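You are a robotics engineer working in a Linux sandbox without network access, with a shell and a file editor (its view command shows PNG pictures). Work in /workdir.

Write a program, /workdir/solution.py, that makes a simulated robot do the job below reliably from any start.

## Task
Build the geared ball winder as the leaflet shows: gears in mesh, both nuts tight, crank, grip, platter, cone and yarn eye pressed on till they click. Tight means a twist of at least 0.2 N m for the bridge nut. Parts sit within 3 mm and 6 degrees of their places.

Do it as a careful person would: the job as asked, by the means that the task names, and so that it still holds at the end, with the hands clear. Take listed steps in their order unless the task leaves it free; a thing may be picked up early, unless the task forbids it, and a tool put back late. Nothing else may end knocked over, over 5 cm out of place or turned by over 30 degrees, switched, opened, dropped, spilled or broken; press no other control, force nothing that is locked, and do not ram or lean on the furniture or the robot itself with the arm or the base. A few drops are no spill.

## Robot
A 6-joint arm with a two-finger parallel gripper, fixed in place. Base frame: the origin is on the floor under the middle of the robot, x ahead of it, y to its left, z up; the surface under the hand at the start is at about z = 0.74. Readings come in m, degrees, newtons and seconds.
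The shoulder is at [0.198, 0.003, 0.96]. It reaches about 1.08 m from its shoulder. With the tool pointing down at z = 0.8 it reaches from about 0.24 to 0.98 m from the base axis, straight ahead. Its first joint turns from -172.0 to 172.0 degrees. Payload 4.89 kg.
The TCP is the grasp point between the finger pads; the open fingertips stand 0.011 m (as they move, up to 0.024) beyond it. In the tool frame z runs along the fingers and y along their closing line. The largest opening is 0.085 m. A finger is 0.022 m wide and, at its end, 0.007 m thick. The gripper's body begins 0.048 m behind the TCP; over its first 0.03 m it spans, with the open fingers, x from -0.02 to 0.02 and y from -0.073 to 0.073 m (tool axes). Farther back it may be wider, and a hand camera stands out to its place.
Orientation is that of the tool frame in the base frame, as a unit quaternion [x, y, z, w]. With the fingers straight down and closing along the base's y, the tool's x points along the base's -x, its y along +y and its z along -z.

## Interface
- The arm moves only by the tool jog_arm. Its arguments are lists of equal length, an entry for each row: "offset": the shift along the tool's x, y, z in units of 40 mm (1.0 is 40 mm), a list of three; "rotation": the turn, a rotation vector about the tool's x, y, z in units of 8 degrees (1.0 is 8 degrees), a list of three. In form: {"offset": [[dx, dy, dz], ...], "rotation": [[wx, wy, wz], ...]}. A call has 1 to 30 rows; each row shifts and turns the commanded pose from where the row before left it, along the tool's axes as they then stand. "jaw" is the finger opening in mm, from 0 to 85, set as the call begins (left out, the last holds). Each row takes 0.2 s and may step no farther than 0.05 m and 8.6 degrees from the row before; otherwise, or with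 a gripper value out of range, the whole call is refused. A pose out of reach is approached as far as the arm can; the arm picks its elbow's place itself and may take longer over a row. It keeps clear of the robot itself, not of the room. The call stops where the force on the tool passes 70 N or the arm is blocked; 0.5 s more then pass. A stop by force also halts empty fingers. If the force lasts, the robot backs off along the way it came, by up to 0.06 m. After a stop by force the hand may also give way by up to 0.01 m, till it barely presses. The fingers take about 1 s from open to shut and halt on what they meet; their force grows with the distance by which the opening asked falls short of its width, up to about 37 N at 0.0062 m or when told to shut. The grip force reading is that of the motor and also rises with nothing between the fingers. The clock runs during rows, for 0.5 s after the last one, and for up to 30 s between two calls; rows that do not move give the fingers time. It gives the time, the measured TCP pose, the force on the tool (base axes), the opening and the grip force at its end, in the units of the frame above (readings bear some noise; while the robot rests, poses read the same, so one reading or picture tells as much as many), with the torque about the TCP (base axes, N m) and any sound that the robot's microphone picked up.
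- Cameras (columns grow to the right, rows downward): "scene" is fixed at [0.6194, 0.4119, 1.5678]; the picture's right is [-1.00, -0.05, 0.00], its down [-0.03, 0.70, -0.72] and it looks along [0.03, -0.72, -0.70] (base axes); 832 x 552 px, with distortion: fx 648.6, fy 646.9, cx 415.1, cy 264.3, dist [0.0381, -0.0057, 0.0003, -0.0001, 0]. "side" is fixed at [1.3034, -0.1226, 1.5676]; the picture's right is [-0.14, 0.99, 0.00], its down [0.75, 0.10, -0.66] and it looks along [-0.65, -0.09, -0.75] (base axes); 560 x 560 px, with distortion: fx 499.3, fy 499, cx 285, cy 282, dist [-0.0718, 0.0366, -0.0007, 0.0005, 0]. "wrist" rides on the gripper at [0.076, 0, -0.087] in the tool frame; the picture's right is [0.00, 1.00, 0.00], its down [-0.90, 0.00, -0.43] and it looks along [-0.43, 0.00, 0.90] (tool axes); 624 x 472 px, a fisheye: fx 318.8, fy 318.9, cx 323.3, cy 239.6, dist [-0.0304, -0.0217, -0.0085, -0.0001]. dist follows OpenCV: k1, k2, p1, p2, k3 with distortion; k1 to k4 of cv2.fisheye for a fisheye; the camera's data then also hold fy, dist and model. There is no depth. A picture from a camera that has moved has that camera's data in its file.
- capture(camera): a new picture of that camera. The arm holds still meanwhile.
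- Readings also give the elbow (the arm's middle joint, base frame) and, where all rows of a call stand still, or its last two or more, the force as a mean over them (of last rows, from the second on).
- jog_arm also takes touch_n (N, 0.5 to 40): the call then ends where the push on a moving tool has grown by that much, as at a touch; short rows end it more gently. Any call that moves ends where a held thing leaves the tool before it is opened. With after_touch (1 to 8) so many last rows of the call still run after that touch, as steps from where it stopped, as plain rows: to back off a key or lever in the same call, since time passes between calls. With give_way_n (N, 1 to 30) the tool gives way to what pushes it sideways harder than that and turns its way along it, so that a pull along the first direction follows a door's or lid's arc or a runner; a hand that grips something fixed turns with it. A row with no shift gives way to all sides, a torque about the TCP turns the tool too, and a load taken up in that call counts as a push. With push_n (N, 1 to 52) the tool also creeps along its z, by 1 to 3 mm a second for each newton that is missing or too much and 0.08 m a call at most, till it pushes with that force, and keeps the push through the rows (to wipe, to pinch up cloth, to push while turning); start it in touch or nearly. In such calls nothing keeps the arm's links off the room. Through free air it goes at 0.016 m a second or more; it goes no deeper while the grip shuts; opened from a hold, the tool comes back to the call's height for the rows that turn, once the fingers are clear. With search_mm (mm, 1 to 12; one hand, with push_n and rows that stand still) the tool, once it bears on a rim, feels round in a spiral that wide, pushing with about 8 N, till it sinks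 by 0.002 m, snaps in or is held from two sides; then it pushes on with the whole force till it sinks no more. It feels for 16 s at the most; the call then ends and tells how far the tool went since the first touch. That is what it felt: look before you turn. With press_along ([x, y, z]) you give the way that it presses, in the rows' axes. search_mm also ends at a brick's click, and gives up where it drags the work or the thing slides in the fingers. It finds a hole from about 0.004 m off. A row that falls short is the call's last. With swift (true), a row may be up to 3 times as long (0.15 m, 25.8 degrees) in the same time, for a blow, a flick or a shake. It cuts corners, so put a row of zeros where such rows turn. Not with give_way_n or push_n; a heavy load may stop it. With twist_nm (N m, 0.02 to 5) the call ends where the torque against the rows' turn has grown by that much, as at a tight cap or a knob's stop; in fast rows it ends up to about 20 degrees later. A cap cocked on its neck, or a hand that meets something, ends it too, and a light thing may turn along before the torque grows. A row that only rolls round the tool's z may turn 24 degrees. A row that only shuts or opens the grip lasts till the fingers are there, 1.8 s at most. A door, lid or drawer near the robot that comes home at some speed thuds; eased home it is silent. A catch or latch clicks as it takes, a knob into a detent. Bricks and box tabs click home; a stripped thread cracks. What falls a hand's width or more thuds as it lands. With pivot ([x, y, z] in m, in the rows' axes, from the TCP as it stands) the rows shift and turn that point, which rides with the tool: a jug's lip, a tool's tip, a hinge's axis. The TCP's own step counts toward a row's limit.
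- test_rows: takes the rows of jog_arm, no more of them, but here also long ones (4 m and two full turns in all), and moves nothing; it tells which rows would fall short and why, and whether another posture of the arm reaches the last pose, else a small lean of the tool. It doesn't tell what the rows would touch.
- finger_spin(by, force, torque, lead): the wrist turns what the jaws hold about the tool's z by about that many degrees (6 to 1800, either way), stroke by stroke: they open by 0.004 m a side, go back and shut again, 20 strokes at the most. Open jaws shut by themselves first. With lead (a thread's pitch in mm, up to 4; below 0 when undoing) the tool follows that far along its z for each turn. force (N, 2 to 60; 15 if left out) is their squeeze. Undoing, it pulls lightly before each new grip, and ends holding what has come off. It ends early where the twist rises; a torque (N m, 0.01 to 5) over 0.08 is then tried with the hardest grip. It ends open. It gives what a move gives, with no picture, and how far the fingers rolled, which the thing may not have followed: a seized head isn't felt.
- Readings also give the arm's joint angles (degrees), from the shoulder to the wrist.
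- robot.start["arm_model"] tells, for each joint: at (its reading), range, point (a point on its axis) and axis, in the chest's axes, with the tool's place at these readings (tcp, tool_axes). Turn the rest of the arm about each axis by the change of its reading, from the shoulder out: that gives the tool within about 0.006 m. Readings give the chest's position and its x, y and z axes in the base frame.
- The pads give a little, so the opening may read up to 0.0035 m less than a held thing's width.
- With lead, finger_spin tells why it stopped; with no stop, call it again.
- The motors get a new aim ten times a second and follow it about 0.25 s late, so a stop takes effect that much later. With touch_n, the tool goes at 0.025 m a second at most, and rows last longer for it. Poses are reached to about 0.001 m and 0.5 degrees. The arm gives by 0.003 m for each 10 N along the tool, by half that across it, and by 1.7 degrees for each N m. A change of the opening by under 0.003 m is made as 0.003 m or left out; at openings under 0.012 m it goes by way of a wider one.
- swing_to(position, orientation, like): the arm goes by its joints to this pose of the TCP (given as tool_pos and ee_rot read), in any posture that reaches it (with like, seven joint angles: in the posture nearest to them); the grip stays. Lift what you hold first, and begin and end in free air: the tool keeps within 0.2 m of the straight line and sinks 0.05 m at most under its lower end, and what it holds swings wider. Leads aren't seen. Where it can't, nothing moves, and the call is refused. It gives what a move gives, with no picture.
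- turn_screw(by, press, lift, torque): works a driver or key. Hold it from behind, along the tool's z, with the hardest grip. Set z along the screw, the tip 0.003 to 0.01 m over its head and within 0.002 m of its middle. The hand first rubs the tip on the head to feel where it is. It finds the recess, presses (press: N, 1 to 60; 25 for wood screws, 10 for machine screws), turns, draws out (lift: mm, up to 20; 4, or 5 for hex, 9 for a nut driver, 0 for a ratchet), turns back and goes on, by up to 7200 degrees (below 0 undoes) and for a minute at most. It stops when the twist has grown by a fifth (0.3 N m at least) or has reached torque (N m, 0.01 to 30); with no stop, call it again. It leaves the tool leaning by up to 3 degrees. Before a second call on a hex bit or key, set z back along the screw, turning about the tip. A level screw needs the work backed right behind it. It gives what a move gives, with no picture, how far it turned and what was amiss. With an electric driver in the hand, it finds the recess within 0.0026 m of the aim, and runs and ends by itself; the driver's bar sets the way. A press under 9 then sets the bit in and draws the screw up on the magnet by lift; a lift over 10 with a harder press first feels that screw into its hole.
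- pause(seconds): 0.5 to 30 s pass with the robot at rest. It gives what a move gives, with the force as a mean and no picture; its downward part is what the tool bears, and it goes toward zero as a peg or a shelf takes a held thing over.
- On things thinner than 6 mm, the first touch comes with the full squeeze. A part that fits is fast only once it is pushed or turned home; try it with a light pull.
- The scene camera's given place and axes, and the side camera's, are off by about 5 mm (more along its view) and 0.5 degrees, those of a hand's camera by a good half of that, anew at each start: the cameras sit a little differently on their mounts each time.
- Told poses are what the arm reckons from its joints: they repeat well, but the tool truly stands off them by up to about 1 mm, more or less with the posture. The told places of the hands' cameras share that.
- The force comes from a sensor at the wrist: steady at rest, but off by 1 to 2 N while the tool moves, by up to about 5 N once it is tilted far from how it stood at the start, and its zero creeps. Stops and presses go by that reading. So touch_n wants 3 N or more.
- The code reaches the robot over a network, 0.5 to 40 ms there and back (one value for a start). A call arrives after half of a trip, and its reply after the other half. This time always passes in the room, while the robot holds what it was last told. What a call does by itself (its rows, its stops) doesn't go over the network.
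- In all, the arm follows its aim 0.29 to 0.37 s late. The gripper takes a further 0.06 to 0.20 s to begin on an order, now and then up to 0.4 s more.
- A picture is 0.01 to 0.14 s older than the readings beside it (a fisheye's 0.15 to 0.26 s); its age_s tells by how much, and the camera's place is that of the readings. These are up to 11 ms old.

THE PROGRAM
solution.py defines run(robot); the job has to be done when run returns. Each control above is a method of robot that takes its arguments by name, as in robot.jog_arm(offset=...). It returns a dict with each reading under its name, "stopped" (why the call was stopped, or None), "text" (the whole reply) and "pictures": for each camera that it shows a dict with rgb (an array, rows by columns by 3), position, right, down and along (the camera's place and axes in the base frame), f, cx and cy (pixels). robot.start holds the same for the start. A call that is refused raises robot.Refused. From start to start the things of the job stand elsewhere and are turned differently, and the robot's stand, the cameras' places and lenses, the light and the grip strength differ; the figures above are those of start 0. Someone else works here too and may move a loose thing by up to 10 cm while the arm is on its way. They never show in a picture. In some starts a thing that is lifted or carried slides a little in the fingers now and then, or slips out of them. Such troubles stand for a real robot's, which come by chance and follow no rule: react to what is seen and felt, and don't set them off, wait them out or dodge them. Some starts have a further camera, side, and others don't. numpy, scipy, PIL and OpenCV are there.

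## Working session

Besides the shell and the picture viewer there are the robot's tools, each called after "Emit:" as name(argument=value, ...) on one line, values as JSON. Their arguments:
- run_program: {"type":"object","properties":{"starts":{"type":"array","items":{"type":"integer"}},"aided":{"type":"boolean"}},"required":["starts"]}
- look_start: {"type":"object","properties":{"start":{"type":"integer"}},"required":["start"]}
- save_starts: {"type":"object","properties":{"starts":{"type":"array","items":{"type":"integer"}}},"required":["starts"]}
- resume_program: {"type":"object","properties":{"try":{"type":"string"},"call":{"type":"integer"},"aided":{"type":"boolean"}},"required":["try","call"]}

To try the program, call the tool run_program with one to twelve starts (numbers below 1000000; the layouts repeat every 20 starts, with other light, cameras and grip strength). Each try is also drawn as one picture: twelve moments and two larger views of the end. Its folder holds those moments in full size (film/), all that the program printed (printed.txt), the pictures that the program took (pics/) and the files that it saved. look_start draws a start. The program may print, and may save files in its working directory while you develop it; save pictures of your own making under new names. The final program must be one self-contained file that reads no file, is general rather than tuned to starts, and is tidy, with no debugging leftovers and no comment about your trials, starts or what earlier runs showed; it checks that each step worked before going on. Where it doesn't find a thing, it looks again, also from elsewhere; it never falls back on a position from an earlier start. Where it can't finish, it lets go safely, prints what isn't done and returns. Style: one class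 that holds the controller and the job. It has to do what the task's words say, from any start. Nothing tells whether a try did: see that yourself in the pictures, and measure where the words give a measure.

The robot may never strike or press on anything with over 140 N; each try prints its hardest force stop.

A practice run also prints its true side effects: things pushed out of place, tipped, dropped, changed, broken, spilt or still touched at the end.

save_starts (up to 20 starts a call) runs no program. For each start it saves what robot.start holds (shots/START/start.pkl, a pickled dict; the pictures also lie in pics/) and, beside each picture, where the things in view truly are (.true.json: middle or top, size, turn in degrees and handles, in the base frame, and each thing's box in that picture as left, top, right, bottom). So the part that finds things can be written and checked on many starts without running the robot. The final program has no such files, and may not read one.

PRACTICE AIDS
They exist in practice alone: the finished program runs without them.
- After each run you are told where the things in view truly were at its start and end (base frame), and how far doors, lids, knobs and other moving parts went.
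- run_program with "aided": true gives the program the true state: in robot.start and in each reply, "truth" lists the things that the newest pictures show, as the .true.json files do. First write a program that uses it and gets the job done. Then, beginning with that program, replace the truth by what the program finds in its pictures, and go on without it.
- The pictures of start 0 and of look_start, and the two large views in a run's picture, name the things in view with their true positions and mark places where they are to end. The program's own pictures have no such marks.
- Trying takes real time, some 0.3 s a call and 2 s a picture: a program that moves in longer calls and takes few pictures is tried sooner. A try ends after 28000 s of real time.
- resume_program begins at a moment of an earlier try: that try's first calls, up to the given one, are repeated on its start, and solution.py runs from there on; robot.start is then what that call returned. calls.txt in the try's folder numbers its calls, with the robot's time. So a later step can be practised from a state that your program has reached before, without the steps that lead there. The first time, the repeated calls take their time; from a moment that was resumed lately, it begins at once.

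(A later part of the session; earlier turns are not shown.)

```bash
cd /workdir && cat src/a_geom.py src/b_kit.py src/c_see.py
```

```text
"""Builds the geared ball winder from the parts on the kit board.

Parts are found in the pictures by matching solid models of them. Lengths are in millimetres and
angles in degrees; a pose is a 4 x 4 matrix in the robot's base frame unless its name says otherwise.
"""
import itertools
from functools import lru_cache
from operator import itemgetter
from types import SimpleNamespace as Record

import cv2
import numpy as np
from scipy.spatial import ConvexHull
from scipy.spatial.transform import Rotation

X, Y, Z = np.eye(3)
first_of = itemgetter(0)


# ---------------------------------------------------------------- poses

def unit(v):
    v = np.asarray(v, float)
    return v / (np.linalg.norm(v, axis=-1, keepdims=True) + 1e-12)


def shift(x=0.0, y=0.0, z=0.0):
    pose = np.eye(4)
    pose[:3, 3] = x, y, z
    return pose


def turn(axis, angle=1.0):
    pose = np.eye(4)
    pose[:3, :3] = Rotation.from_rotvec(np.multiply(axis, angle), degrees=True).as_matrix()
    return pose


def frame(origin, z_axis, x_hint):
    z_axis = unit(z_axis)
    y_axis = unit(np.cross(z_axis, x_hint))
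    pose = shift(*origin)
    pose[:3, :3] = np.column_stack([np.cross(y_axis, z_axis), y_axis, z_axis])
    return pose


def inverse(pose):
    return np.linalg.inv(pose)


def carried(pose, points):
    return np.asarray(points, float) @ pose[:3, :3].T + pose[:3, 3]


def nudged(pose, step):
    """The pose shifted by step[:3] and turned by step[3:], both along its own axes."""
    return pose @ shift(*step[:3]) @ turn(step[3:])


def difference(a, b):
    """The step that nudges pose a into pose b."""
    step = inverse(a) @ b
    return np.r_[step[:3, 3], Rotation.from_matrix(step[:3, :3]).as_rotvec(degrees=True)]


def heading(v):
    return float(np.degrees(np.arctan2(v[1], v[0])))


def level(angle):
    return turn(Z, angle)[:3, 0]


def wrapped(angle, period=360.0):
    return (angle + period / 2) % period - period / 2


def angle_between(a, b):
    return float(np.degrees(np.arccos(np.clip(unit(a) @ unit(b), -1, 1))))


def length(v):
    return float(np.linalg.norm(v))


# ---------------------------------------------------------------- solids

def lathe(*profile, at=(0, 0), sides=40):
    """Corner points of a convex turned piece; the profile lists (radius, height)."""
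    a = np.arange(sides) * 2 * np.pi / sides
    return np.vstack([np.c_[at[0] + r * np.cos(a), at[1] + r * np.sin(a), np.full(sides, z)] for r, z in profile])


def peg(radius, low, high, bevel=0.0, at=(0, 0)):
    return lathe((radius, low), (radius, high - bevel), (radius - bevel, high), at=at)


def block(xs, ys, zs):
    return np.array(list(itertools.product(xs, ys, zs)), float)


def around(piece, count):
    return [carried(turn(Z, 360 * k / count), piece) for k in range(count)]


def solid(pieces, holes=(), spacing=1.2):
    """A union of convex pieces with points along its edges. A hole is (x, y, z, radius, +1 or -1 for its face)."""
    hulls = [ConvexHull(piece) for piece in pieces]
    planes = [np.unique(hull.equations.round(5), axis=0) for hull in hulls]
    body = Record(pieces=[hull.points[hull.vertices] for hull in hulls], planes=np.vstack(planes),
                  starts=np.cumsum([0] + [len(p) for p in planes[:-1]]))
    edges = []
    for index, hull in enumerate(hulls):
        face, corner = np.nonzero(hull.neighbors > np.arange(len(hull.neighbors))[:, None])
        n1, n2 = hull.equations[face, :3], hull.equations[hull.neighbors[face, corner], :3]
        a, b = (hull.points[hull.simplices[face, (corner + k) % 3]] for k in (1, 2))
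        bend = np.sum(n1 * n2, axis=1)
        counts = np.maximum(1, np.rint(np.linalg.norm(b - a, axis=1) / spacing)).astype(int) * (bend < 0.99999)
        i = np.repeat(np.arange(len(a)), counts)
        share = (np.arange(len(i)) - (np.cumsum(counts) - counts)[i] + 0.5) / counts[i]
        points = a[i] + (b - a)[i] * share[:, None]
        exposed = np.all(np.delete(piece_distances(body, points), index, axis=1) > 0.1, axis=1)
        edges.append(np.c_[points, unit(b - a)[i], n1[i], n2[i], bend[i] < 0.6][exposed])
    for x, y, z, radius, side in holes:
        radial = lathe((1, 0), sides=int(9 * radius / spacing))
        normal = np.tile(side * Z, (len(radial), 1))
        edges.append(np.c_[radius * radial + (x, y, z), np.cross(Z, radial), normal, normal, np.ones(len(radial))])
    edges = np.random.default_rng(0).permutation(np.vstack(edges))
    body.points, body.tangents, body.left, body.right = np.split(edges[:, :12], 4, axis=1)
    body.sharp = edges[:, 12] > 0
    body.corners = np.vstack(body.pieces)
    body.probes = np.vstack([body.corners[::1 + len(body.corners) // 300], body.points[:250]])
    body.middle = (body.corners.min(axis=0) + body.corners.max(axis=0)) / 2
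    body.radius = np.linalg.norm(body.corners - body.middle, axis=1).max()
    return body


def piece_distances(body, points):
    """How far each point lies outside each piece (a lower bound; negative inside)."""
    return np.maximum.reduceat(points @ body.planes[:, :3].T + body.planes[:, 3], body.starts, axis=1)


def distance_between(body, pose, other, other_pose, far):
    """About how far two bodies are apart, up to far; negative if they overlap."""
    relative = inverse(other_pose) @ pose
    if piece_distances(other, carried(relative, [body.middle])).min() > body.radius + far:
        return far
    inward = piece_distances(body, carried(inverse(relative), [other.middle])).min()
    if inward > other.radius + far:
        return far
    return min(far, piece_distances(other, carried(relative, body.probes)).min(),
               piece_distances(body, carried(inverse(relative), other.probes)).min())


def lowest(body, pose):
    return carried(pose, body.corners)[:, 2].min()


def hidden(body, points, eye):
    """Which points the body hides from the eye, all in the body's frame."""
    near = points @ body.planes[:, :3].T + body.planes[:, 3] + 0.08
    far = body.planes[:, :3] @ eye + body.planes[:, 3]
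    crossing = near / np.where(near == far, 1e-9, near - far)
    enter = np.where(near > 0, np.where(far < 0, crossing, 2.0), 0.0)
    leave = np.where((near <= 0) & (far > 0), crossing, 1.0)
    return np.any(np.maximum.reduceat(enter, body.starts, axis=1) < np.minimum.reduceat(leave, body.starts, axis=1),
                  axis=1)


def visible_edges(body, eye, limit):
    """Edge points that the eye sees, their tangents, and whether they lie on a contour or a hole's rim."""
    sight = unit(eye - body.points)
    left, right = np.sum(body.left * sight, axis=1), np.sum(body.right * sight, axis=1)
    contour = (left * right < 0) | ((left == right) & (left > 0.4))
    chosen = np.flatnonzero(contour | (body.sharp & (np.maximum(left, right) > 0.15)))[:2 * limit]
    chosen = chosen[~hidden(body, body.points[chosen], eye)][:limit]
    return body.points[chosen], body.tangents[chosen], contour[chosen]


# ---------------------------------------------------------------- cameras

def make_view(picture):
    axes = np.column_stack([picture["right"], picture["down"], picture["along"]])
    pose = shift(*np.multiply(picture["position"], 1000))
    pose[:3, :3] = Rotation.from_matrix(axes).as_matrix()
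    return Record(rgb=np.asarray(picture["rgb"], np.float32), pose=pose, fisheye=picture.get("model") == "fisheye",
                  focal=np.array([picture["f"], picture.get("fy", picture["f"])]),
                  centre=np.array([picture["cx"], picture["cy"]]), dist=np.asarray(picture.get("dist", np.zeros(5))),
                  covers=[])


def to_pixels(view, local):
    """Pixels of points given in the camera's frame."""
    xy, depth, k = local[..., :2], local[..., 2:], view.dist
    if view.fisheye:
        radius = np.linalg.norm(xy, axis=-1, keepdims=True) + 1e-9
        theta = np.arctan2(radius, depth)
        t = np.minimum(theta, 1.25) ** 2
        xy = xy / radius * theta * (1 + t * (k[0] + t * (k[1] + t * (k[2] + t * k[3]))))
    else:
        xy = xy / np.maximum(depth, 1.0)
        t = np.minimum(np.sum(xy * xy, axis=-1, keepdims=True), 1.0)
        xy = xy * (1 + t * (k[0] + t * (k[1] + t * k[4])))
    return xy * view.focal + view.centre


def project(view, points):
    return to_pixels(view, carried(inverse(view.pose), points))


def in_picture(view, pixels, margin=4):
    inside = np.all((pixels > margin) & (pixels < np.array(view.rgb.shape[1::-1]) - 1 - margin), axis=-1)
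    if view.fisheye:
        inside &= np.linalg.norm((pixels - view.centre) / view.focal, axis=-1) < 1.0
    return inside


def sample(image, pixels):
    return cv2.remap(image, np.asarray(pixels, np.float32), None, cv2.INTER_LINEAR, borderMode=cv2.BORDER_REPLICATE)


# ---------------------------------------------------------------- fitting models to edges

def match_edges(view, body, pose, reach, limit=350):
    """Pairs the body's visible edge points with picture edges up to reach pixels across them."""
    local = inverse(view.pose) @ pose
    points, tangents, contour = visible_edges(body, inverse(local)[:3, 3], limit)
    pixels = to_pixels(view, carried(local, points))
    along = to_pixels(view, carried(local, points + 0.1 * tangents)) - pixels
    keep = in_picture(view, pixels)
    for cover, cover_pose in view.covers:
        into = inverse(cover_pose)
        keep &= ~hidden(cover, carried(into @ pose, points), carried(into, view.pose[:3, 3]))
    if keep.sum() < 8:
        return None
    points, pixels, along, contour = points[keep], pixels[keep], unit(along[keep]), contour[keep]
    across = along[:, ::-1] * (1, -1)
    steps = np.arange(-reach - 1.5, reach + 1.6, 0.5)
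    line = pixels[:, None] + steps[:, None] * across[:, None]
    profile = sum(sample(view.rgb, line + k * along[:, None]) for k in (-1, 0, 1)) / 3
    slope = np.linalg.norm(profile[:, 3:] - profile[:, :-3], axis=2)
    before, here, after = slope[:, :-2], slope[:, 1:-1], slope[:, 2:]
    places = (steps[3:] + steps[:-3])[1:-1] / 2
    merit = np.sqrt(np.minimum(here, 50)) * np.exp(-(places / reach) ** 2) * ((here >= before) & (here > after))
    best = np.arange(len(points)), merit.argmax(axis=1)
    offset = places[best[1]] + np.clip(0.25 * (after - before) / (2 * here - before - after + 1e-6), -0.25, 0.25)[best]
    target = pixels + offset[:, None] * across
    ends = sample(view.rgb, target[:, None] + np.array([-1.5, 1.5])[:, None] * along[:, None])
    askew = np.linalg.norm(ends[:, 0] - ends[:, 1], axis=1) / 2
    weight = np.clip((here[best] - 2.5 - askew) / (3 + 0.05 * ends.mean(axis=(1, 2))), 0, 1) * (merit[best] > 0)
    weight *= np.clip(2.5 - 4 * askew / (here[best] + 1), 0, 1)
    return Record(points=points, across=across, target=target, offset=offset, weight=weight, contour=contour)


def edge_rows(view, match, pose_of, size):
    """Misfit across the matched edges and its slopes for a camera-frame pose that depends on size numbers."""
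    def misfit(step):
        return np.sum((match.target - to_pixels(view, carried(pose_of(step), match.points))) * match.across, axis=1)
    base = misfit(np.zeros(size))
    return base, np.column_stack([(base - misfit(0.01 * e)) / 0.01 for e in np.eye(size)])


def robust_step(rows, scale, pull, spread):
    """A reweighted least-squares step from (misfit, slopes, weight) rows and a prior that pulls with that spread."""
    misfit, slopes, weight = (np.concatenate(column) for column in zip(*rows))
    prior = 1 / np.square(spread)
    step = np.zeros(len(prior))
    for _ in range(4):
        w = weight / (1 + ((misfit - slopes @ step) / scale) ** 2) / (2 * scale) ** 2
        step = np.linalg.solve((slopes.T * w) @ slopes + np.diag(prior), slopes.T @ (w * misfit) + prior * pull)
    return step


def fit_pose(views, body, guess, spread, pivot=None, reaches=(6, 4, 3, 2, 2)):
    """Shifts and turns the guess about the pivot (the body's middle, if none is given) till the model's edges lie on
    the pictures' edges. The spread tells how far it may be off in each of its six ways."""
    if pivot is None:
        pivot = shift(*carried(guess, body.middle))
    rest, total = inverse(pivot) @ guess, np.zeros(6)
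    for reach in reaches:
        rows = []
        for view in views:
            match = match_edges(view, body, nudged(pivot, total) @ rest, reach)
            if match:
                seen = inverse(view.pose) @ pivot
                rows.append((*edge_rows(view, match, lambda s: nudged(seen, total + s) @ rest, 6), match.weight))
        if rows:
            total = total + robust_step(rows, reach / 4, -total, np.add(spread, 1e-4))
    return nudged(pivot, total) @ rest


def edge_support(views, body, pose, tolerance=1.0):
    """The share of the model's contour that the pictures bear out."""
    matches = [m for m in (match_edges(view, body, pose, 2) for view in views) if m]
    hits = [np.sqrt(m.weight[m.contour]) * np.exp(-(m.offset[m.contour] / tolerance) ** 2 / 2) for m in matches]
    return float(np.concatenate(hits).mean()) if sum(map(len, hits)) else 0.0


# ---------------------------------------------------------------- the hand and the kit

CAMERA = shift(76, 0, -87) @ turn(Y, -25.5)
MAT, TABLE = -21.0, -29.0                      # heights from the top of the winder's base
LARGE_PIN, MIDDLE_PIN, SMALL_PIN = (-59.8, 0), (9.85, 0), (52.45, 0)
STUDS = (9.85, 56), (9.85, -56)
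PILLAR_HOLE = 103, -54
PILLAR_STAND = 400, 65, MAT + 2
CRANK_PIN = 52, 0
CONE_LEAN = shift(z=21.4) @ turn(Y, 11)
WASHER = 1.8
SLACK = {"loose": 2.0, "press": 3.0, "thread": 7.5}     # how far over its seat a part may stop that is not fast yet
SEEN = 0.5                                     # the agreement from which a part counts as seen

# Each part's colour as logarithms against the mat's: its hue (red and blue against green) in the shade and in glare,
# how far the hue may stray, and its brightness.
TINTS = {
    "large gear": ((1.65, 0.05), (0.85, 0.2), 0.15, 0.1),
    "small gear": ((-0.25, 0.85), (0.12, 0.58), 0.12, 0.15),
    "middle gear": ((0.6, -1.9), (0.45, -0.35), 0.13, 0.43),
    "spacer": ((0.31, 0.2), (0.24, 0.24), 0.08, 0.93),
    "bridge": ((0.31, 0.2), (0.24, 0.24), 0.09, 1.0),
    "nut": ((0.25, 0.15), (0.35, 0.25), 0.11, -0.3),
    "platter": ((-0.35, 0.13), (-0.08, 0.14), 0.07, 0.33),
    "crank": ((0.25, 0.29), (0.3, 0.27), 0.08, 0.25),
    "cone": ((0.33, 0.2), (0.26, 0.25), 0.08, 1.07),
    "grip": ((0.7, -0.32), (0.6, -0.17), 0.055, 0.5),
    "pillar": ((0.5, -0.1), (0.26, 0.25), 0.09, 0.25),
    "eye": ((1.2, -0.65), (0.88, -0.02), 0.15, 0.27),
    "mat or table": ((0, 0), (0.5, -0.07), 0.08, 0.3),
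}


def tip_reach(gap):
    """How far the fingertips stand beyond the TCP at this opening."""
    return np.sqrt(57.5 ** 2 - (gap / 2 - 5.5) ** 2) - 32.8


@lru_cache(maxsize=None)
def hand_solid(gap, camera=True):
    tip, side = tip_reach(gap), gap / 2
    finger = [block((-11, 11), (side, side + 7.5), (tip - 38, tip)),
              np.vstack([block((-8, 8), (side + 7, side + 10), (tip - 14,)),
                         block((-9, 9), (side + 1, side + 16), (tip - 38, tip - 50))]),
              np.vstack([block((-19.5, 19.5), (side + 2, side + 27), (tip - 41, tip - 50)),
                         block((-19.5, 19.5), (8, min(73, side + 52)), (-62, -88))])]
    body = [block((-20, 20), (-40, 40), (-48, -80)), lathe((40, -76), (40, -200), sides=12),
            block((-58, -30), (-17, 17), (-72, -118))]
    if camera:
        body += [block((30, 85), (-10, 10), (-100, -125)), carried(CAMERA, block((-15, 15), (-15, 15), (-32, 2)))]
    return solid(finger + [carried(turn(Z, 180), piece) for piece in finger] + body, spacing=6)


def pinch(body, tips):
    """What the pads meet on a body, with the middle of the fingertips at this pose in its frame: the width, its
    middle, and how far inside their edges the pads touch."""
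    x, y, z = carried(inverse(tips), body.points).T
    inside = np.minimum(11 - np.abs(x), -z)
    y, inside = y[inside > -1.5], inside[inside > -1.5]
    if not len(y):
        return 0.0, 0.0, 0.0
    low, high = y.min(), y.max()
    return high - low, (low + high) / 2, min(inside[y < low + 0.5].max(), inside[y > high - 0.5].max())


def base_solid():
    pieces = [block((-120, 120), (-72, 72), (MAT + 2, 0))]
    for place, height in (LARGE_PIN, 32), (MIDDLE_PIN, 22.5), (SMALL_PIN, 32):
        pieces += [peg(10.1, 0, WASHER, at=place), peg(4, WASHER, height, 1, at=place)]
    pieces += [lathe((3, 0), (3, 36), (1.8, 39), at=place) for place in STUDS]
    return solid(pieces, [(*PILLAR_HOLE, 0, 6.25, 1)], spacing=2)


def leaflet_corners(margin):
    """The leaflet on its stand in the base's frame, about where it stands; wider all round by the margin."""
    return np.array([(x, y, z) for x in (-205 - margin, 205 + margin)
                     for y, z in ((157 - margin, TABLE), (311 - margin, 237), (340 + margin, 237), (340 + margin, TABLE))])


def surroundings():
    """The kit board, the table, the pillar's stand and the room that the leaflet may take, in the base's frame."""
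    return [solid([block((-440, 440), (-220, 130), (TABLE, MAT))], spacing=40),
            solid([block((-900, 900), (-400, 600), (TABLE - 40, TABLE))], spacing=400),
            solid([block((-16, 16), (-16, 16), (0, 16)) + PILLAR_STAND], spacing=3),
            solid([leaflet_corners(50) + (0, 20, 0)], spacing=20)]


def gear_pieces(teeth):
    pitch = 1.5 * teeth
    tooth = np.vstack([block((pitch + r,), (-w, w), (0, 12)) for r, w in ((-4.1, 2.05), (0, 1.85), (2.3, 0.8))])
    return [lathe((pitch - 3.6, 0), (pitch - 3.6, 12), sides=60)] + around(tooth, teeth)


def nut_solid():
    flutes = [carried(turn(Z, a), lathe((13.7, 5), (13.7, 16), sides=6)) for a in (0, 30)]
    return solid([lathe((12.8, 5), (12.8, 16), sides=24), *flutes, peg(7, 0, 5)], [(0, 0, 16, 3.1, 1), (0, 0, 0, 3.1, -1)])


def crank_solid():
    arm = np.vstack([block((0,), (-8.5, 8.5), (0, 10)), peg(8.5, 0, 10, at=CRANK_PIN)])
    return solid([peg(15, 0, 16, 1.7), arm, peg(3.9, 10, 26, 1, at=CRANK_PIN)], [(0, 0, 0, 8.2, -1)])


def cone_solid():
    return solid([peg(23, 0, 24.3, 3), carried(CONE_LEAN, lathe((20.1, 0), (16.6, 55.2))),
                  carried(CONE_LEAN, lathe((16.6, 55.2), (17.6, 60.2), (15.2, 63.8)))], [(0, 0, 0, 13.3, -1)])


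def eye_solid():
    link = np.vstack([carried(turn(Y, a) @ shift(7.9), lathe((2.05, 0), sides=12)) for a in (0, 22.5)])
    ring = [carried(shift(z=24.1) @ turn(Y, 22.5 * k), link) for k in range(16)]
    return solid([peg(9, 0, 14.2)] + ring, [(0, 0, 0, 4.2, -1)])


def kit_solids():
    bore = [(0, 0, 0, 4.4, -1)]
    bridge_holes = [(0, y, z, r, side) for y, r in ((-56, 3.4), (0, 4.5), (56, 3.4)) for z, side in ((0, -1), (8, 1))]
    return {
        "large gear": solid(gear_pieces(30) + [peg(13, 12, 26), peg(8, 26, 36, 0.7)], bore),
        "small gear": solid(gear_pieces(12) + [peg(11, 12, 26), peg(6.5, 26, 36, 0.7)], bore),
        "middle gear": solid(gear_pieces(16), bore + [(0, 0, 12, 4.4, 1)]),
        "spacer": solid([peg(9, 0, 14.6)], [(0, 0, 0, 3.3, -1), (0, 0, 14.6, 3.3, 1)]),
        "bridge": solid([block((-27, 27), (-69, 69), (0, 8))], bridge_holes),
        "nut": nut_solid(),
        "platter": solid([lathe((40, 0), (40, 5), sides=60), peg(13, 5, 21, 0.7)], [(0, 0, 0, 6.7, -1)]),
        "crank": crank_solid(),
        "cone": cone_solid(),
        "grip": solid([lathe((9.5, 0), (13.1, 28), (11, 35), (6, 38))], [(0, 0, 0, 4.2, -1)]),
        "pillar": solid([peg(6, 0, 75), peg(4, 75, 85, 1)]),
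        "eye": eye_solid(),
    }



# ---------------------------------------------------------------- finding parts

def resting_turns(body, period, reversible):
    """The ways in which a body can lie on a flat top: upright first, then toppled or overturned."""
    tilts, turns = np.arange(0, 181), [np.eye(4)]
    for roll in range(0, int(period) if period > 30 else 1, 45):
        x, _, z = carried(turn(Z, roll), body.corners - body.middle).T
        height = (np.outer(np.sin(np.radians(tilts)), x) - np.outer(np.cos(np.radians(tilts)), z)).max(axis=1)
        for tilt in tilts[60:91 if reversible else None]:
            if height[tilt] == height[tilt - 12:tilt + 13].min() and (tilt < 160 or roll == 0):
                turns.append(turn(Y, tilt) @ turn(Z, roll))
    return turns


def kit_parts():
    """The loose parts, in the leaflet's order.

    period: the turn after which the part looks the same (0 if it is round)
    seat, lead, joint: its place on the base, how far it slides down to there, and what holds it
    width, tips: what the fingers close on from above, and where their tips then are
    headings: the ways that the tool's x may point in that grasp
    handles: the middle, axis and width of the stretches by which it is taken when that grasp cannot be had
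    """
    bodies = kit_solids()

    def part(name, period, seat, lead, joint, width, tips, headings=range(0, 360, 15), handles=None):
        body, reversible = bodies[name], name in ("middle gear", "spacer", "bridge")
        foot = body.corners[body.corners[:, 2] < 0.1]
        return Record(name=name, body=body, tint=TINTS[name], period=period, seat=seat, lead=lead, joint=joint,
                      width=width, tips=np.array(tips, float), headings=headings,
                      handles=handles or [(shift(*tip) @ shift(z=5), width) for tip in tips],
                      rests=resting_turns(body, period, reversible), reversible=reversible,
                      tipping=heading((body.middle[2], foot[:, 1].max())), toppled=name in ("cone", "grip", "eye"),
                      pose=None, doubtful=False, fast=joint == "loose", placed=False)

    crank_seat = shift(*LARGE_PIN, WASHER + 26) @ turn(Z, 180)
    return [
        part("large gear", 12, shift(*LARGE_PIN, WASHER), 30, "loose", 26, [(0, 0, 14)]),
        part("small gear", 30, shift(*SMALL_PIN, WASHER), 30, "loose", 22, [(0, 0, 14)]),
        part("middle gear", 22.5, shift(*MIDDLE_PIN, WASHER) @ turn(Z, 11.25), 21, "loose", 52, [(0, 0, 2.5)],
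             np.arange(11.25, 360, 22.5)),
        *(part("spacer", 0, shift(*stud), 39, "loose", 18, [(0, 0, 4)]) for stud in STUDS),
        part("bridge", 180, shift(*MIDDLE_PIN, 14.6), 24, "loose", 54, [(0, y, 1.2) for y in (-29, 29, -45, 45)],
             (90, 270)),
        *(part("nut", 30, shift(*stud, 22.6), 17, "thread", 27, [(0, 0, 5)], range(0, 360, 30)) for stud in STUDS),
        part("platter", 0, shift(*SMALL_PIN, WASHER + 26), 10, "press", 26, [(0, 0, 7)]),
        part("crank", 360, crank_seat, 10, "press", 30, [(0, 0, 3)], (0, 180, 20, 160, 200, 340),
             [(shift(z=8), 30), (shift(36, 0, 6), 17)]),
        part("cone", 360, shift(*SMALL_PIN, WASHER + 31), 16, "press", 37, [(9.6, 0, 60)], (0, 180),
             [(CONE_LEAN @ shift(z=22), 40), (shift(z=13), 46)]),
        part("grip", 0, crank_seat @ shift(*CRANK_PIN, 10), 16, "press", 26, [(0, 0, 17)],
             handles=[(shift(z=24), 26)]),
        part("pillar", 0, shift(*PILLAR_HOLE, -16), 16, "loose", 12, [(0, 0, 45)]),
        part("eye", 180, shift(*PILLAR_HOLE, 59), 10, "press", 18, [(0, 0, 3)], (35, 145, 215, 325),
             [(shift(z=10), 18)]),
    ]


def tint_picture(view, mat):
    """Gives the view its tints against the mat's colour, which it returns; the given one serves if it shows none."""
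    logs = np.log(cv2.GaussianBlur(view.rgb, (0, 0), 0.8) + 6)
    red, green, blue = np.moveaxis(logs, 2, 0)
    on_mat = (green > red + 0.1) & (red > blue - 0.05) & (green > 3.3)
    if on_mat.mean() > 0.03:
        mat = np.median(logs[on_mat], axis=0)
    red, green, blue = np.moveaxis(logs - np.float32(mat), 2, 0)
    view.tints = np.dstack([red - green, blue - green, (red + green + blue) / 3])
    return mat


def likeness(tints, tint):
    """How well picture tints agree with a part's, from 0 to 1."""
    deep, pale, spread, brightness = tint
    way, off = np.float32(pale) - np.float32(deep), tints[..., :2] - np.float32(deep)
    off = off - way * np.clip(off @ way / (way @ way), 0, 1)[..., None]
    return np.exp(-0.5 * (np.sum(off * off, axis=-1) / spread ** 2 + ((tints[..., 2] - brightness) / 0.45) ** 2))


def patch_around(view, point, radius, cells=48):
    """A square patch of the picture that holds a ball about the point."""
    half = 1.15 * radius * view.focal[0] / max(length(point - view.pose[:3, 3]), 1.5 * radius)
    corner, scale = project(view, point) - half, 2 * half / (cells - 1)
    return Record(corner=corner, scale=scale, cells=cells,
                  pixels=corner + scale * np.dstack(np.mgrid[:cells, :cells][::-1]))


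def silhouette(view, body, pose, patch):
    mask = np.zeros((patch.cells, patch.cells), np.uint8)
    cells = np.int32((project(view, carried(pose, body.corners)) - patch.corner) / patch.scale * 8)
    for piece in np.split(cells, np.cumsum([len(piece) for piece in body.pieces[:-1]])):
        cv2.fillConvexPoly(mask, cv2.convexHull(piece), 1, cv2.LINE_8, 3)
    return mask


def tint_share(view, part, pose):
    """The likeness to the part's tint all over its silhouette, where the hand does not cover it."""
    patch = patch_around(view, carried(pose, part.body.middle), part.body.radius)
    mask = (silhouette(view, part.body, pose, patch) > 0) & in_picture(view, patch.pixels)
    mask &= silhouette(view, *view.covers[0], patch) == 0
    return likeness(sample(view.tints, patch.pixels)[mask], part.tint)


def agreement(views, part, pose):
    """How well the pictures bear out the part at this pose, by its contour and its tint, from 0 to 1."""
    shares = np.concatenate([tint_share(view, part, pose) for view in views])
    return edge_support(views, part.body, pose) * min(1.0, shares.mean() / 0.5) if len(shares) > 30 else 0.0


def open_sight(view, points, radius=0.0):
    """How well the wrist camera sees these points: 0 outside its picture or down where the fingers show."""
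    local = carried(inverse(view.pose), points)
    pixels, distance = to_pixels(view, local), np.linalg.norm(local, axis=-1)
    clear = (pixels[..., 1] - view.centre[1]) / view.focal[1] + 0.7 * radius / distance < 0.2
    return (in_picture(view, pixels, 15) & clear) * (local[..., 2] / distance * 250 / distance) ** 2


def tint_peaks(views, part, grid, count):
    """The points of a level grid about which the views show a patch of the part's tint and size."""
    spacing = length(grid[0, 1] - grid[0, 0])
    total, weight = 0, 0.05
    for view in views:
        sight = open_sight(view, grid)
        total = total + sight * likeness(sample(view.tints, project(view, grid)), part.tint)
        weight = weight + sight
    spread = np.sort(np.ptp(part.body.corners, axis=0))[1] / spacing / 3.5
    tinted = np.float32(total / weight)
    score = cv2.GaussianBlur(tinted, (0, 0), spread) - 0.8 * cv2.GaussianBlur(tinted, (0, 0), 2.5 * spread)
    peaks = np.argwhere((score == cv2.dilate(score, np.ones((2 * int(2 * spread) + 1,) * 2))) & (score > 0.06))
    return [grid[tuple(peak)] for peak in sorted(peaks, key=lambda peak: -score[tuple(peak)])[:count]]


def tint_matches(view, part, rests, seed, floor, count):
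    """Resting poses near the seed whose silhouettes best match the patch of the part's tint there."""
    body, found = part.body, []
    patch, wide = patch_around(view, seed, body.radius + 6), patch_around(view, seed, (body.radius + 6) * 79 / 47, 80)
    tinted = likeness(sample(view.tints, wide.pixels), part.tint)
    slopes = np.column_stack([project(view, seed + axis) - project(view, seed) for axis in (X, Y)])
    for rest in rests:
        period = max(part.period, 1) if abs(rest[2, 2]) > 0.999 else 360
        for angle in np.arange(0, period, np.clip(400 / body.radius, 3, 15)):
            pose = turn(Z, angle) @ rest
            pose[:3, 3] = *(seed - carried(pose, body.middle))[:2], floor - lowest(body, pose)
            mask = silhouette(view, body, pose, patch)
            ring = cv2.dilate(mask, np.ones((5, 5), np.uint8)) - mask
            kernel = np.float32(mask / max(1, mask.sum()) - ring / max(1, ring.sum()))
            _, best, _, place = cv2.minMaxLoc(cv2.matchTemplate(tinted, kernel, cv2.TM_CCORR))
            found.append((best, shift(*np.linalg.solve(slopes, np.subtract(place, 16) * patch.scale)) @ pose))
    chosen = []
    for score, pose in sorted(found, key=lambda item: -item[0]):
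        if score > 0.1 and all(turned_from(part, pose, other) > 40 for other in chosen):
            chosen.append(pose)
            if len(chosen) == count:
                break
    return chosen


def turned_from(part, pose, other):
    """The angle between two poses of a part, as far as its shape shows it."""
    step = inverse(other) @ pose
    twist = heading([step[0, 0] + step[1, 1], step[1, 0] - step[0, 1]])
    return max(angle_between(step[:3, 2], Z), abs(wrapped(twist, part.period)) if part.period else 0)
```

```bash
cd /workdir && cat src/d_arm.py src/e_find.py
```

```text
# ---------------------------------------------------------------- the controller and the job

class WinderBuilder:
    """Drives the arm and builds the winder step by step as the leaflet shows."""

    def __init__(self, robot):
        self.robot = robot
        self.arm = robot.start["arm_model"]
        self.chest = frame(np.multiply(robot.start["chest position"], 1000), robot.start["chest axes"][2],
                           robot.start["chest axes"][0])
        self.tare = np.zeros(3)                         # what the force reads in free air
        self.clicks = 0                                 # how many the microphone has picked up
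        self.read(robot.start)
        self.aim, self.aim_readings = self.tool, 1      # the commanded pose, and how many readings bear it out
        self.camera = inverse(self.tool) @ make_view(robot.start["pictures"]["wrist"]).pose
        self.mount = np.eye(4)                          # how the wrist camera sits off that told place on the hand
        self.base = None                                # the winder's base as it stands now
        self.board = None                               # the base as it first stood, for all that lies about it
        self.base_body, self.room = base_solid(), surroundings()
        self.parts = kit_parts()
        self.named = {part.name: part for part in self.parts}
        self.held, self.grasp = None, None              # a grasp is the tool's pose in the part's frame and a width
        self.close_ups = []                             # the newest close views of a loose part
        self.in_vain = []                               # tool poses at which taking a part has just failed
        self.mat_colour = np.log([60, 75, 55])

    # ------------------------------------------------------------ readings and rows

    def read(self, reply):
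        self.reply = reply
        self.tool = shift(*np.multiply(reply["tool_pos"], 1000))
        self.tool[:3, :3] = Rotation.from_quat(reply["ee_rot"]).as_matrix()
        self.force = np.array(reply.get("mean force", reply["contact_force"]), float) - self.tare
        self.gap = 1000 * reply["finger_gap"]
        self.joints = np.array(reply["joint angles"], float)
        self.clicks += "snap" in str(reply.get("heard"))

    def call(self, control, **arguments):
        try:
            self.read(control(**arguments))
        except self.robot.Refused as refusal:
            raise RuntimeError(f"a move was refused ({refusal})") from refusal

    def lose_aim(self):
        """Reckons the commanded pose anew from the measured one and the give of the arm."""
        load = self.tool[:3, :3].T @ self.force * (length(self.force) > 2.5)
        self.aim, self.aim_readings = self.tool @ shift(*-load * (0.15, 0.15, 0.32)), 0

    def rows_to(self, poses):
        steps = np.array([difference(a, b) for a, b in zip([self.aim] + poses, poses)]).round(5)
        return {"offset": (steps[:, :3] / 40).tolist(), "rotation": (steps[:, 3:] / 8).tolist()}

    def jog(self, poses, **options):
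        """Runs one row for each pose. Returns why the arm stopped early, or None."""
        for first in range(0, len(poses), 30):
            chunk = poses[first:first + 30]
            self.call(self.robot.jog_arm, **self.rows_to(chunk), **options)
            if any(reading.startswith("out of reach") for reading in self.reply):
                self.lose_aim()
                raise RuntimeError("the arm does not reach there")
            if self.reply["stopped"] or "push_n" in options:
                self.lose_aim()
                return self.reply["stopped"]
            self.aim = chunk[-1]
        return None

    @staticmethod
    def line(start, goal, step=40.0, swing=7.5):
        way = difference(start, goal)
        count = int(max(1, np.ceil(length(way[:3]) / step), np.ceil(length(way[3:]) / swing)))
        return [nudged(start, way * k / count) for k in range(1, count + 1)]

    def move(self, goal, step=40.0, **options):
        return self.jog(self.line(self.aim, goal, step), **options)

    def wait(self, rows=2, **options):
        return self.jog([self.aim] * rows, **options)

    def set_jaw(self, gap):
        self.wait(3 + int(abs(gap - self.gap) / 15), jaw=float(np.clip(gap, 0, 85)))

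    def settle(self):
        """Lets the arm come to rest in free air, and renews the force's zero and the reckoned commanded pose."""
        self.wait(1)
        self.tare, self.force = self.tare + self.force, np.zeros(3)
        self.aim_readings += 1
        error = difference(self.aim, self.tool)
        gain = 1.0 if length(error[:3]) > 2.5 else np.maximum(1 / self.aim_readings, (0.4, 0.4, 0.6, 0.4, 0.4, 0.4))
        self.aim = nudged(self.aim, gain * error)

    def look(self):
        """A picture of the wrist camera, taken at rest."""
        self.settle()
        view = make_view(self.robot.capture(camera="wrist")["pictures"]["wrist"])
        view.told = self.tool @ self.camera
        view.pose = view.told @ self.mount
        view.covers = [(hand_solid(round(self.gap), False), self.tool)]
        self.mat_colour = tint_picture(view, self.mat_colour)
        return view

    # ------------------------------------------------------------ kinematics and travel

    def linkage(self, joints):
        """The joints' points and axes and the tool's pose at these joint angles."""
        pose, points, axes = self.chest, [], []
        for point, axis, angle in zip(np.multiply(self.arm["point"], 1000), self.arm["axis"], joints - self.arm["at"]):
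            points.append(carried(pose, point))
            axes.append(pose[:3, :3] @ axis)
            pose = pose @ shift(*point) @ turn(axis, angle) @ shift(*-point)
        tool = frame(np.multiply(self.arm["tcp"], 1000), self.arm["tool_axes"][2], self.arm["tool_axes"][0])
        return np.array(points), np.array(axes), pose @ tool

    def posture(self, goal, margin=6.0):
        """Joint angles that reach the pose in the arm's starting posture, or None."""
        joints = np.array(self.arm["at"], float)
        joints[0] += wrapped(heading(goal[:3, 3]) - heading(self.arm["tcp"]))
        for _ in range(30):
            points, axes, tool = self.linkage(joints)
            facing = inverse(tool) @ goal
            joints[-1] += heading([facing[0, 0] + facing[1, 1], facing[1, 0] - facing[0, 1]])
            tool = self.linkage(joints)[2]
            error = difference(tool, goal)
            if length(error) < 0.1:
                joints[-1] = wrapped(joints[-1])
                low, high = np.array(self.arm["range"]).T
                fits = (low == high) | ((joints > low + margin) & (joints < high - margin))
                return joints if fits.all() else None
            slopes = np.vstack([np.cross(axes, tool[:3, 3] - points).T * np.pi / 180, axes.T])
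            step = np.linalg.lstsq(slopes, (error.reshape(2, 3) @ tool[:3, :3].T).ravel(), rcond=1e-3)[0]
            joints += step * min(1.0, 20 / np.abs(step).max())
        return None

    def others(self, part):
        """The other parts whose poses are known."""
        return [other for other in self.parts if other is not part and other.pose is not None]

    def clearance(self, movers, without=None, far=15.0):
        """The least distance from the movers, given as (body, pose), to all else that is known."""
        things = [(self.base_body, self.base)] + [(body, self.board) for body in self.room]
        things += [(part.body, part.pose) for part in self.others(self.held) if part is not without]
        for thing, mover in itertools.product(things, movers):
            far = distance_between(*mover, *thing, far)
        return far

    def passable(self, route):
        """Whether the robot's own check lets the arm follow a route; an upright hand needs no such check."""
        if all(angle_between(pose[:3, 2], -Z) < 20 for pose in route):
            return True
        return "would fall short" not in self.robot.test_rows(**self.rows_to(route[::-len(route) // 12][::-1]))

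    def reachable(self, goal):
        """Whether the arm reaches the pose with its wrist and forearm clear of the room and of itself."""
        joints = self.posture(goal)
        if joints is None:
            return False
        points = carried(inverse(self.board), self.linkage(joints)[0][3:])
        links = np.vstack([np.linspace(a, b, 6) for a, b in zip(points, points[1:])][:2])
        if any(piece_distances(body, links).min() < 68 for body in self.room):
            return False
        if angle_between(goal[:3, 2], -Z) < 20:
            return True
        route = self.route(goal, goal[2, 3] + 60)
        return route is not None and self.passable(route)

    def held_pose(self, tool=None):
        return (self.tool if tool is None else tool) @ inverse(self.grasp.tool)

    def movers(self, tool):
        return [(hand_solid(round(self.gap)), tool)] + ([(self.held.body, self.held_pose(tool))] if self.held else [])

    def route(self, goal, height):
        """Up to the height, across with the wrist turning as its joints allow, and down to the goal."""
        start, end = (shift(z=max(0, height - pose[2, 3])) @ pose for pose in (self.aim, goal))
        first, last = self.posture(start, -20), self.posture(end, 0)
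        if first is None or last is None:
            return None
        first[-1] = self.joints[-1] + wrapped(first[-1] - self.joints[-1])
        count = int(max(length(end[:3, 3] - start[:3, 3]) / 20, np.abs(last - first)[-3:].sum() / 7)) + 1
        across = [self.linkage(joints)[2] for joints in np.linspace(first, last, count + 1)[1:-1]]
        for pose, place in zip(across, np.linspace(start[:3, 3], end[:3, 3], count + 1)[1:]):
            pose[:3, 3] = place
        return self.line(self.aim, start, 20) + across + [end] + self.line(end, goal, 20)

    def travel(self, goal, **options):
        """Goes to the pose by the lowest route that keeps clear of everything known."""
        needed = min(self.clearance(self.movers(pose), far=13.0) for pose in (self.aim, goal)) - 1
        height = min(self.aim[2, 3], goal[2, 3])
        if length((goal - self.aim)[:2, 3]) > 40:
            hang = max(pose[2, 3] - lowest(*mover) for pose in (self.aim, goal) for mover in self.movers(pose))
            height = max(height, self.base[2, 3] + 32 + hang)
        routes = (self.route(goal, height + rise) for rise in (0, 15, 30, 50, 75, 100, 130, 170, 220))
        best = -np.inf, None
        for route in filter(None, routes):
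            room = min(self.clearance(self.movers(pose), far=13.0) for pose in route)
            if room > best[0] and self.passable(route):
                best = room, route
                if room >= needed:
                    break
        if best[0] < min(needed, 1.0):
            raise RuntimeError("no clear way leads there")
        rows = [self.aim]
        for pose, following in zip(best[1], best[1][1:] + [None]):
            step = None if following is None else difference(rows[-1], following)
            if step is None or length(step[:3]) > 42 or length(step[3:]) > 8:
                rows += self.line(rows[-1], pose, 45, 8.4)
        stopped = self.jog(rows[1:], **options)
        if stopped:
            raise RuntimeError(f"the arm was stopped on its way ({stopped})")

    def viewpoint(self, target, distance, side=0.0, slant=25.5):
        """The tool pose from which the camera sees the target, from the robot's side turned by side degrees."""
        toward = level(heading(-target) + side)
        tool = frame((0, 0, 0), -Z, toward) @ turn(Y, 25.5 - slant)
        return shift(*target - carried(tool @ CAMERA, (25, 0, distance))) @ tool

    # ------------------------------------------------------------ finding the base

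    def base_candidates(self, views):
        """Places and headings at which a plate of the base's size interrupts the green mat."""
        grid = np.dstack([*np.meshgrid(np.arange(-200, 1200, 4.0), np.arange(-1100, 1100, 4.0)), np.full((550, 350), 762)])
        green, seen = 0, 0.01
        for view in views:
            pixels = project(view, grid)
            red, level_green, blue = np.moveaxis(sample(cv2.blur(view.rgb, (3, 3)), pixels), 2, 0)
            inside = in_picture(view, pixels)
            green = green + inside * np.clip((level_green - np.maximum(red, blue)) / (level_green + 10) / 0.12, 0, 1)
            seen = seen + inside
        green = np.float32(green / seen)
        found = []
        for angle in range(0, 180, 3):
            x, y = np.abs(np.moveaxis(np.dstack(np.mgrid[-180:181:4, -180:181:4][::-1]) @ turn(Z, angle)[:2, :2], 2, 0))
            plate = (x < 120) & (y < 72)
            rim = (x < 146) & (y < 98) & ~plate
            score = cv2.filter2D(green, -1, np.float32(rim / rim.sum() - 2 * plate / plate.sum()))
            best = np.unravel_index(score.argmax(), score.shape)
            found.append((score[best], shift(*grid[best][:2], 768) @ turn(Z, angle)))
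        return max(found, key=first_of)

    def sight_base(self):
        """Fits the base to a view from high over where it is thought to be. Returns the view, if it shows the base."""
        self.travel(self.viewpoint(self.base[:3, 3], 300, slant=10))
        view = self.look()
        centre = self.base_candidates([view])[1]
        poses = [fit_pose([view], self.base_body, centre @ turn(Z, angle), (6, 6, 5, 0, 0, 3),
                          reaches=(12, 8, 6, 4, 3, 2)) for angle in (0, 180)]
        support, pose = max(((edge_support([view], self.base_body, pose), pose) for pose in poses), key=first_of)
        if support < SEEN:
            return None
        self.move_base(pose)
        return view

    def move_base(self, pose):
        """Notes a new pose of the base, and of all that is built on it."""
        for part in self.parts:
            if part.placed:
                part.pose = pose @ inverse(self.base) @ part.pose
        self.base = pose

    def find_base(self):
        views = [make_view(picture) for name, picture in self.robot.start["pictures"].items() if name != "wrist"]
        for attempt in range(4):
            score, self.base = self.base_candidates(views)
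            if self.base[:3, 1] @ self.base[:3, 3] < 0:
                self.base = self.base @ turn(Z, 180)
            self.board = self.base
            view = self.sight_base() if score > 0.25 else None
            if view:
                self.board = self.base
                return view
            self.move(shift(z=max(0, 1120 - self.aim[2, 3])) @ self.aim)
            self.move(turn(Z, (-1) ** attempt * 20 * (attempt + 1)) @ self.aim)
            views = [make_view(self.robot.capture(camera="scene")["pictures"]["scene"]), self.look()]
        raise RuntimeError("the winder's base was not found")

    def feel_base(self):
        """The height of the base's top, by a light touch of the fingertips."""
        above = frame(carried(self.base, (-85, -40, tip_reach(20) + 12)), -Z, -self.base[:3, 1])
        self.set_jaw(20)
        self.travel(above)
        touched = self.move(shift(z=-26) @ above, 1.5, touch_n=4)
        height = self.tool[2, 3] - tip_reach(self.gap)
        self.move(above, jaw=85)
        if not touched:
            raise RuntimeError("the base's top was not felt where it is seen")
        return height

    def fit_mount(self, views, height=None):
        """Fits the wrist camera's true seat and the base's pose to the views, keeping to the height if it is known."""
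        total, start = np.r_[difference(np.eye(4), self.mount), np.zeros(6)], self.base.copy()
        if height is not None:
            total[8], start[2, 3] = start[2, 3] - height, height
        for reach in (10, 8, 6, 4, 3) if height is None else (4, 3, 2, 2):
            rows = []
            for view in views:
                view.pose = nudged(view.told, total[:6])
                match = match_edges(view, self.base_body, nudged(start, total[6:]), reach, 600)
                if match:
                    def seen(step):
                        return inverse(nudged(view.told, (total + step)[:6])) @ nudged(start, (total + step)[6:])
                    rows.append((*edge_rows(view, match, seen, 12), match.weight))
            spread = [3, 3, 4, 0.4, 0.4, 0.4, 9, 9, 9 if height is None else 0.005, 0.002, 0.002, 3]
            total += robust_step(rows, reach / 4, -total, spread)
        self.mount, self.base = nudged(np.eye(4), total[:6]), nudged(start, total[6:])

    def find_leaflet(self):
        """Narrows the room that is left for the leaflet to where a picture shows its face."""
        centre = carried(self.board, (0, 215, 70))
        front = wrapped(heading(-self.board[:3, 1]) - heading(-centre))
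        views = [self.view_from(self.viewpoint(centre, 360, front, 45))]
        if views[0] is None:
            return
        corners = leaflet_corners(0)[[0, 1, 4, 5]]
        face = solid([np.vstack([corners, corners + (0, 1, 0)])], spacing=4)
        guesses = [self.board @ shift(x, y) for x in range(-45, 46, 15) for y in range(-24, 25, 12)]
        poses = [fit_pose(views, face, guess, (9, 9, 0, 0, 0, 1.5), reaches=(8, 5, 3, 2)) for guess in guesses]
        support, pose = max(((edge_support(views, face, pose), pose) for pose in poses), key=first_of)
        if support > SEEN:
            self.room[-1] = solid([carried(inverse(self.board) @ pose, leaflet_corners(5))], spacing=20)

    def calibrate(self):
        """Finds the base, and from several views of it how the wrist camera truly sits."""
        views = [self.find_base()]
        for side, slant in (-80, 30), (0, 50), (80, 30), (130, 15), (0, 0):
            goal = self.viewpoint(self.base[:3, 3], 210, side, slant)
            if self.reachable(goal):
                self.travel(goal)
                views.append(self.look())
        self.fit_mount(views)
        self.fit_mount(views, self.feel_base())
        self.board = self.base
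        self.find_leaflet()

    # ------------------------------------------------------------ finding the parts

    def on_board(self, point):
        x, y, _ = carried(inverse(self.board), point)
        return abs(x) < 440 and -220 < y < 130

    def floor(self, point):
        """The height of the base, the mat or the table, whichever lies under the point."""
        if np.all(np.abs(carried(inverse(self.base), point)[:2]) < (120, 72)):
            return self.base[2, 3]
        return self.board[2, 3] + (MAT if self.on_board(point) else TABLE)

    def refit(self, views, part, guess, reaches=(6, 4, 3, 2, 2)):
        """Fits a loose part to the views, and takes it as standing level, and on the floor, if it nearly does."""
        pose = fit_pose(views, part.body, guess, (4, 4, 3, 5, 5, 8), reaches=reaches)
        if angle_between(pose[:3, 2], Z) < 4:
            upright = frame(pose[:3, 3], Z, pose[:3, 0])
            upright[:3, 3] += carried(pose, part.body.middle) - carried(upright, part.body.middle)
            pose = fit_pose(views, part.body, upright, (2, 2, 1, 0, 0, 4), reaches=(3, 2))
        lift = lowest(part.body, pose) - self.floor(carried(pose, part.body.middle))
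        if abs(lift) < 1.5:
            pose = fit_pose(views, part.body, shift(z=-lift) @ pose, (1, 1, 0, 0, 0, 2), reaches=(3, 2))
        return pose

    def best_fit(self, views, part, guesses):
        """The agreement and pose of the best of the fits from these guesses that keeps about their height."""
        best = 0.0, guesses[0]
        for guess in guesses:
            pose = self.refit(views, part, guess)
            if -10 < (carried(pose, part.body.middle) - carried(guess, part.body.middle))[2] < 16:
                best = max(best, (agreement(views, part, pose), pose), key=first_of)
        return best

    def rocked_fit(self, views, part, pose):
        """The best fit from guesses that are tipped from this pose, as a part lies on an edge or on another part."""
        middle = shift(*carried(pose, part.body.middle))
        axes = [level(heading(pose[:3, 2] + 0.1 * pose[:3, 0]) + angle) for angle in (0, 90, 180, 270)]
        return self.best_fit(views, part, [middle @ turn(axis, tip) @ inverse(middle) @ pose
                                           for axis in axes for tip in (12, 26)])

    def spot_at(self, part, views, seed, rests):
        """A list of the part's best (agreement, pose) about the seed, lying in one of these ways; it may be empty."""
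        ranked = sorted(views, key=lambda view: -open_sight(view, seed, part.body.radius) - open_sight(view, seed) / 2)
        near = [view for view in ranked[:3] if view is ranked[0] or open_sight(view, seed) > 0.3]
        guesses = [guess for view in near[:2]
                   for guess in tint_matches(view, part, rests, seed, self.floor(seed), 1 + min(3, len(rests)))]
        if not guesses:
            return []
        best = self.best_fit(near, part, guesses)
        if 0.3 < best[0] < 0.75:
            best = max(best, self.rocked_fit(near, part, best[1]), key=first_of)
        return [best]

    def spot(self, part, views, centre, span):
        """Searches the views for the part within a span of the centre. Returns (agreement, pose)s, the best first."""
        steps = [np.arange(-extent, extent + 1, 3.0) for extent in span]
        grid = np.dstack([*np.meshgrid(*steps), np.zeros((len(steps[1]), len(steps[0])))])
        grid = carried(self.board, grid + (*carried(inverse(self.board), centre)[:2], MAT + 12))
        taken = [(self.room[-1], self.board)] + [(other.body, other.pose) for other in self.others(part)
                                                 if other.name == part.name or not other.doubtful]
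        seeds = [seed for seed in tint_peaks(views, part, grid, 20)
                 if all(piece_distances(body, carried(inverse(pose), [seed])).min() > 1 for body, pose in taken)]
        found = []
        for rests in [part.rests] if part.toppled else [part.rests[:1], part.rests[1:]]:
            for seed in seeds[:7]:
                found += self.spot_at(part, views, seed, rests)
                if found and found[-1][0] > 0.75:
                    break
            if any(score > SEEN for score, _ in found):
                break
        return sorted(found, key=first_of, reverse=True)

    def view_from(self, goal):
        """A picture from this tool pose, or None if the hand cannot be brought there."""
        if self.clearance(self.movers(goal)) < 15 or not self.reachable(goal):
            return None
        self.travel(goal, jaw=85)
        return self.look()

    def views_of(self, targets, distance, slant=15.0):
        """A picture of each target that the camera can be brought to, from the board's front if possible."""
        views = []
        for target in targets:
            front = wrapped(heading(-self.board[:3, 1]) - heading(-target))
            ways = (front, slant), (0, slant), (0, 40), (-90, slant), (90, slant)
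            views += itertools.islice(filter(None, (self.view_from(self.viewpoint(target, distance, *way))
                                                    for way in ways)), 1)
        return views

    def overview(self, wide=False):
        """Pictures of the board and the table about it; if wide, others that reach farther."""
        places = [(-130, -130), (-330, -130), (-340, 50), (-130, 40), (110, -130), (150, 40), (330, 50), (370, 215),
                  (500, 170), (500, 20), (490, -130), (320, -130)]
        if wide:
            places = [(x, y) for row, y in enumerate((-260, -80, 100, 250)) for x in range(-480, 641, 160)[::(-1) ** row]
                      if y < 130 or abs(x) > 300]
        return self.views_of(carried(self.board, [(x, y, MAT) for x, y in places]), 250, 25 if wide else 15)

    def survey(self):
        """Notes where all the parts lie. The pillar is first looked for in its stand, when its turn comes."""
        pillar = self.named["pillar"]
        pillar.pose, pillar.doubtful = self.board @ shift(*PILLAR_STAND), True
        views = self.overview()
        for part in sorted(self.parts, key=lambda part: -part.body.radius):
            if part is not pillar:
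                found = self.spot(part, views, self.board[:3, 3], (640, 330))
                if found and found[0][0] > SEEN - 0.15:
                    part.pose, part.doubtful = found[0][1], found[0][0] < SEEN

    def close_views(self, point, radius):
        """Two close pictures of a place, from different sides."""
        views, sides = [], []
        for distance, slant, side in itertools.product((175, 225), (25, 40, 10), (-45, 45, 0, -90, 90, -135, 135)):
            if len(views) < 2 and all(abs(wrapped(side - other)) > 60 for other in sides):
                view = self.view_from(self.viewpoint(point, distance + radius / 2, side, slant))
                if view:
                    views.append(view)
                    sides.append(side)
        return views

    def confirm(self, part, guess):
        """Renews the pose of a loose part from close views, also if it has been moved. Tells whether they show it."""
        part.pose, middle = guess, carried(guess, part.body.middle)
        views = [self.among_placed(view) for view in self.close_views(middle, part.body.radius)]
        if not views:
            return False
        score, pose = self.best_fit(views, part, [guess])
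        if score < 0.7 or part.toppled:
            score, pose = max([(score, pose)] + self.spot(part, views, middle, (130, 130)), key=first_of)
        if score > SEEN:
            part.pose, self.close_ups = pose, views
        return score > SEEN

    def locate(self, part):
        """Makes sure where a loose part lies: close to where it last was, then about there, then all over the table."""
        searches = [(self.overview, self.board[:3, 3], (640, 330)),
                    (lambda: self.overview(wide=True), self.board[:3, 3], (760, 400))]
        if part.pose is not None:
            if self.confirm(part, part.pose):
                return
            last = carried(part.pose, part.body.middle)
            around_it = [last + 70 * level(angle) for angle in (0, 120, 240)]
            searches.insert(0, (lambda: self.views_of(around_it, 240), last, (200, 200)))
        for pictures, centre, span in searches:
            for score, pose in self.spot(part, pictures(), centre, span)[:3]:
                if score > SEEN / 2 and self.confirm(part, pose):
                    return
        part.pose = None
        raise LookupError(f"the {part.name} was not found")
```

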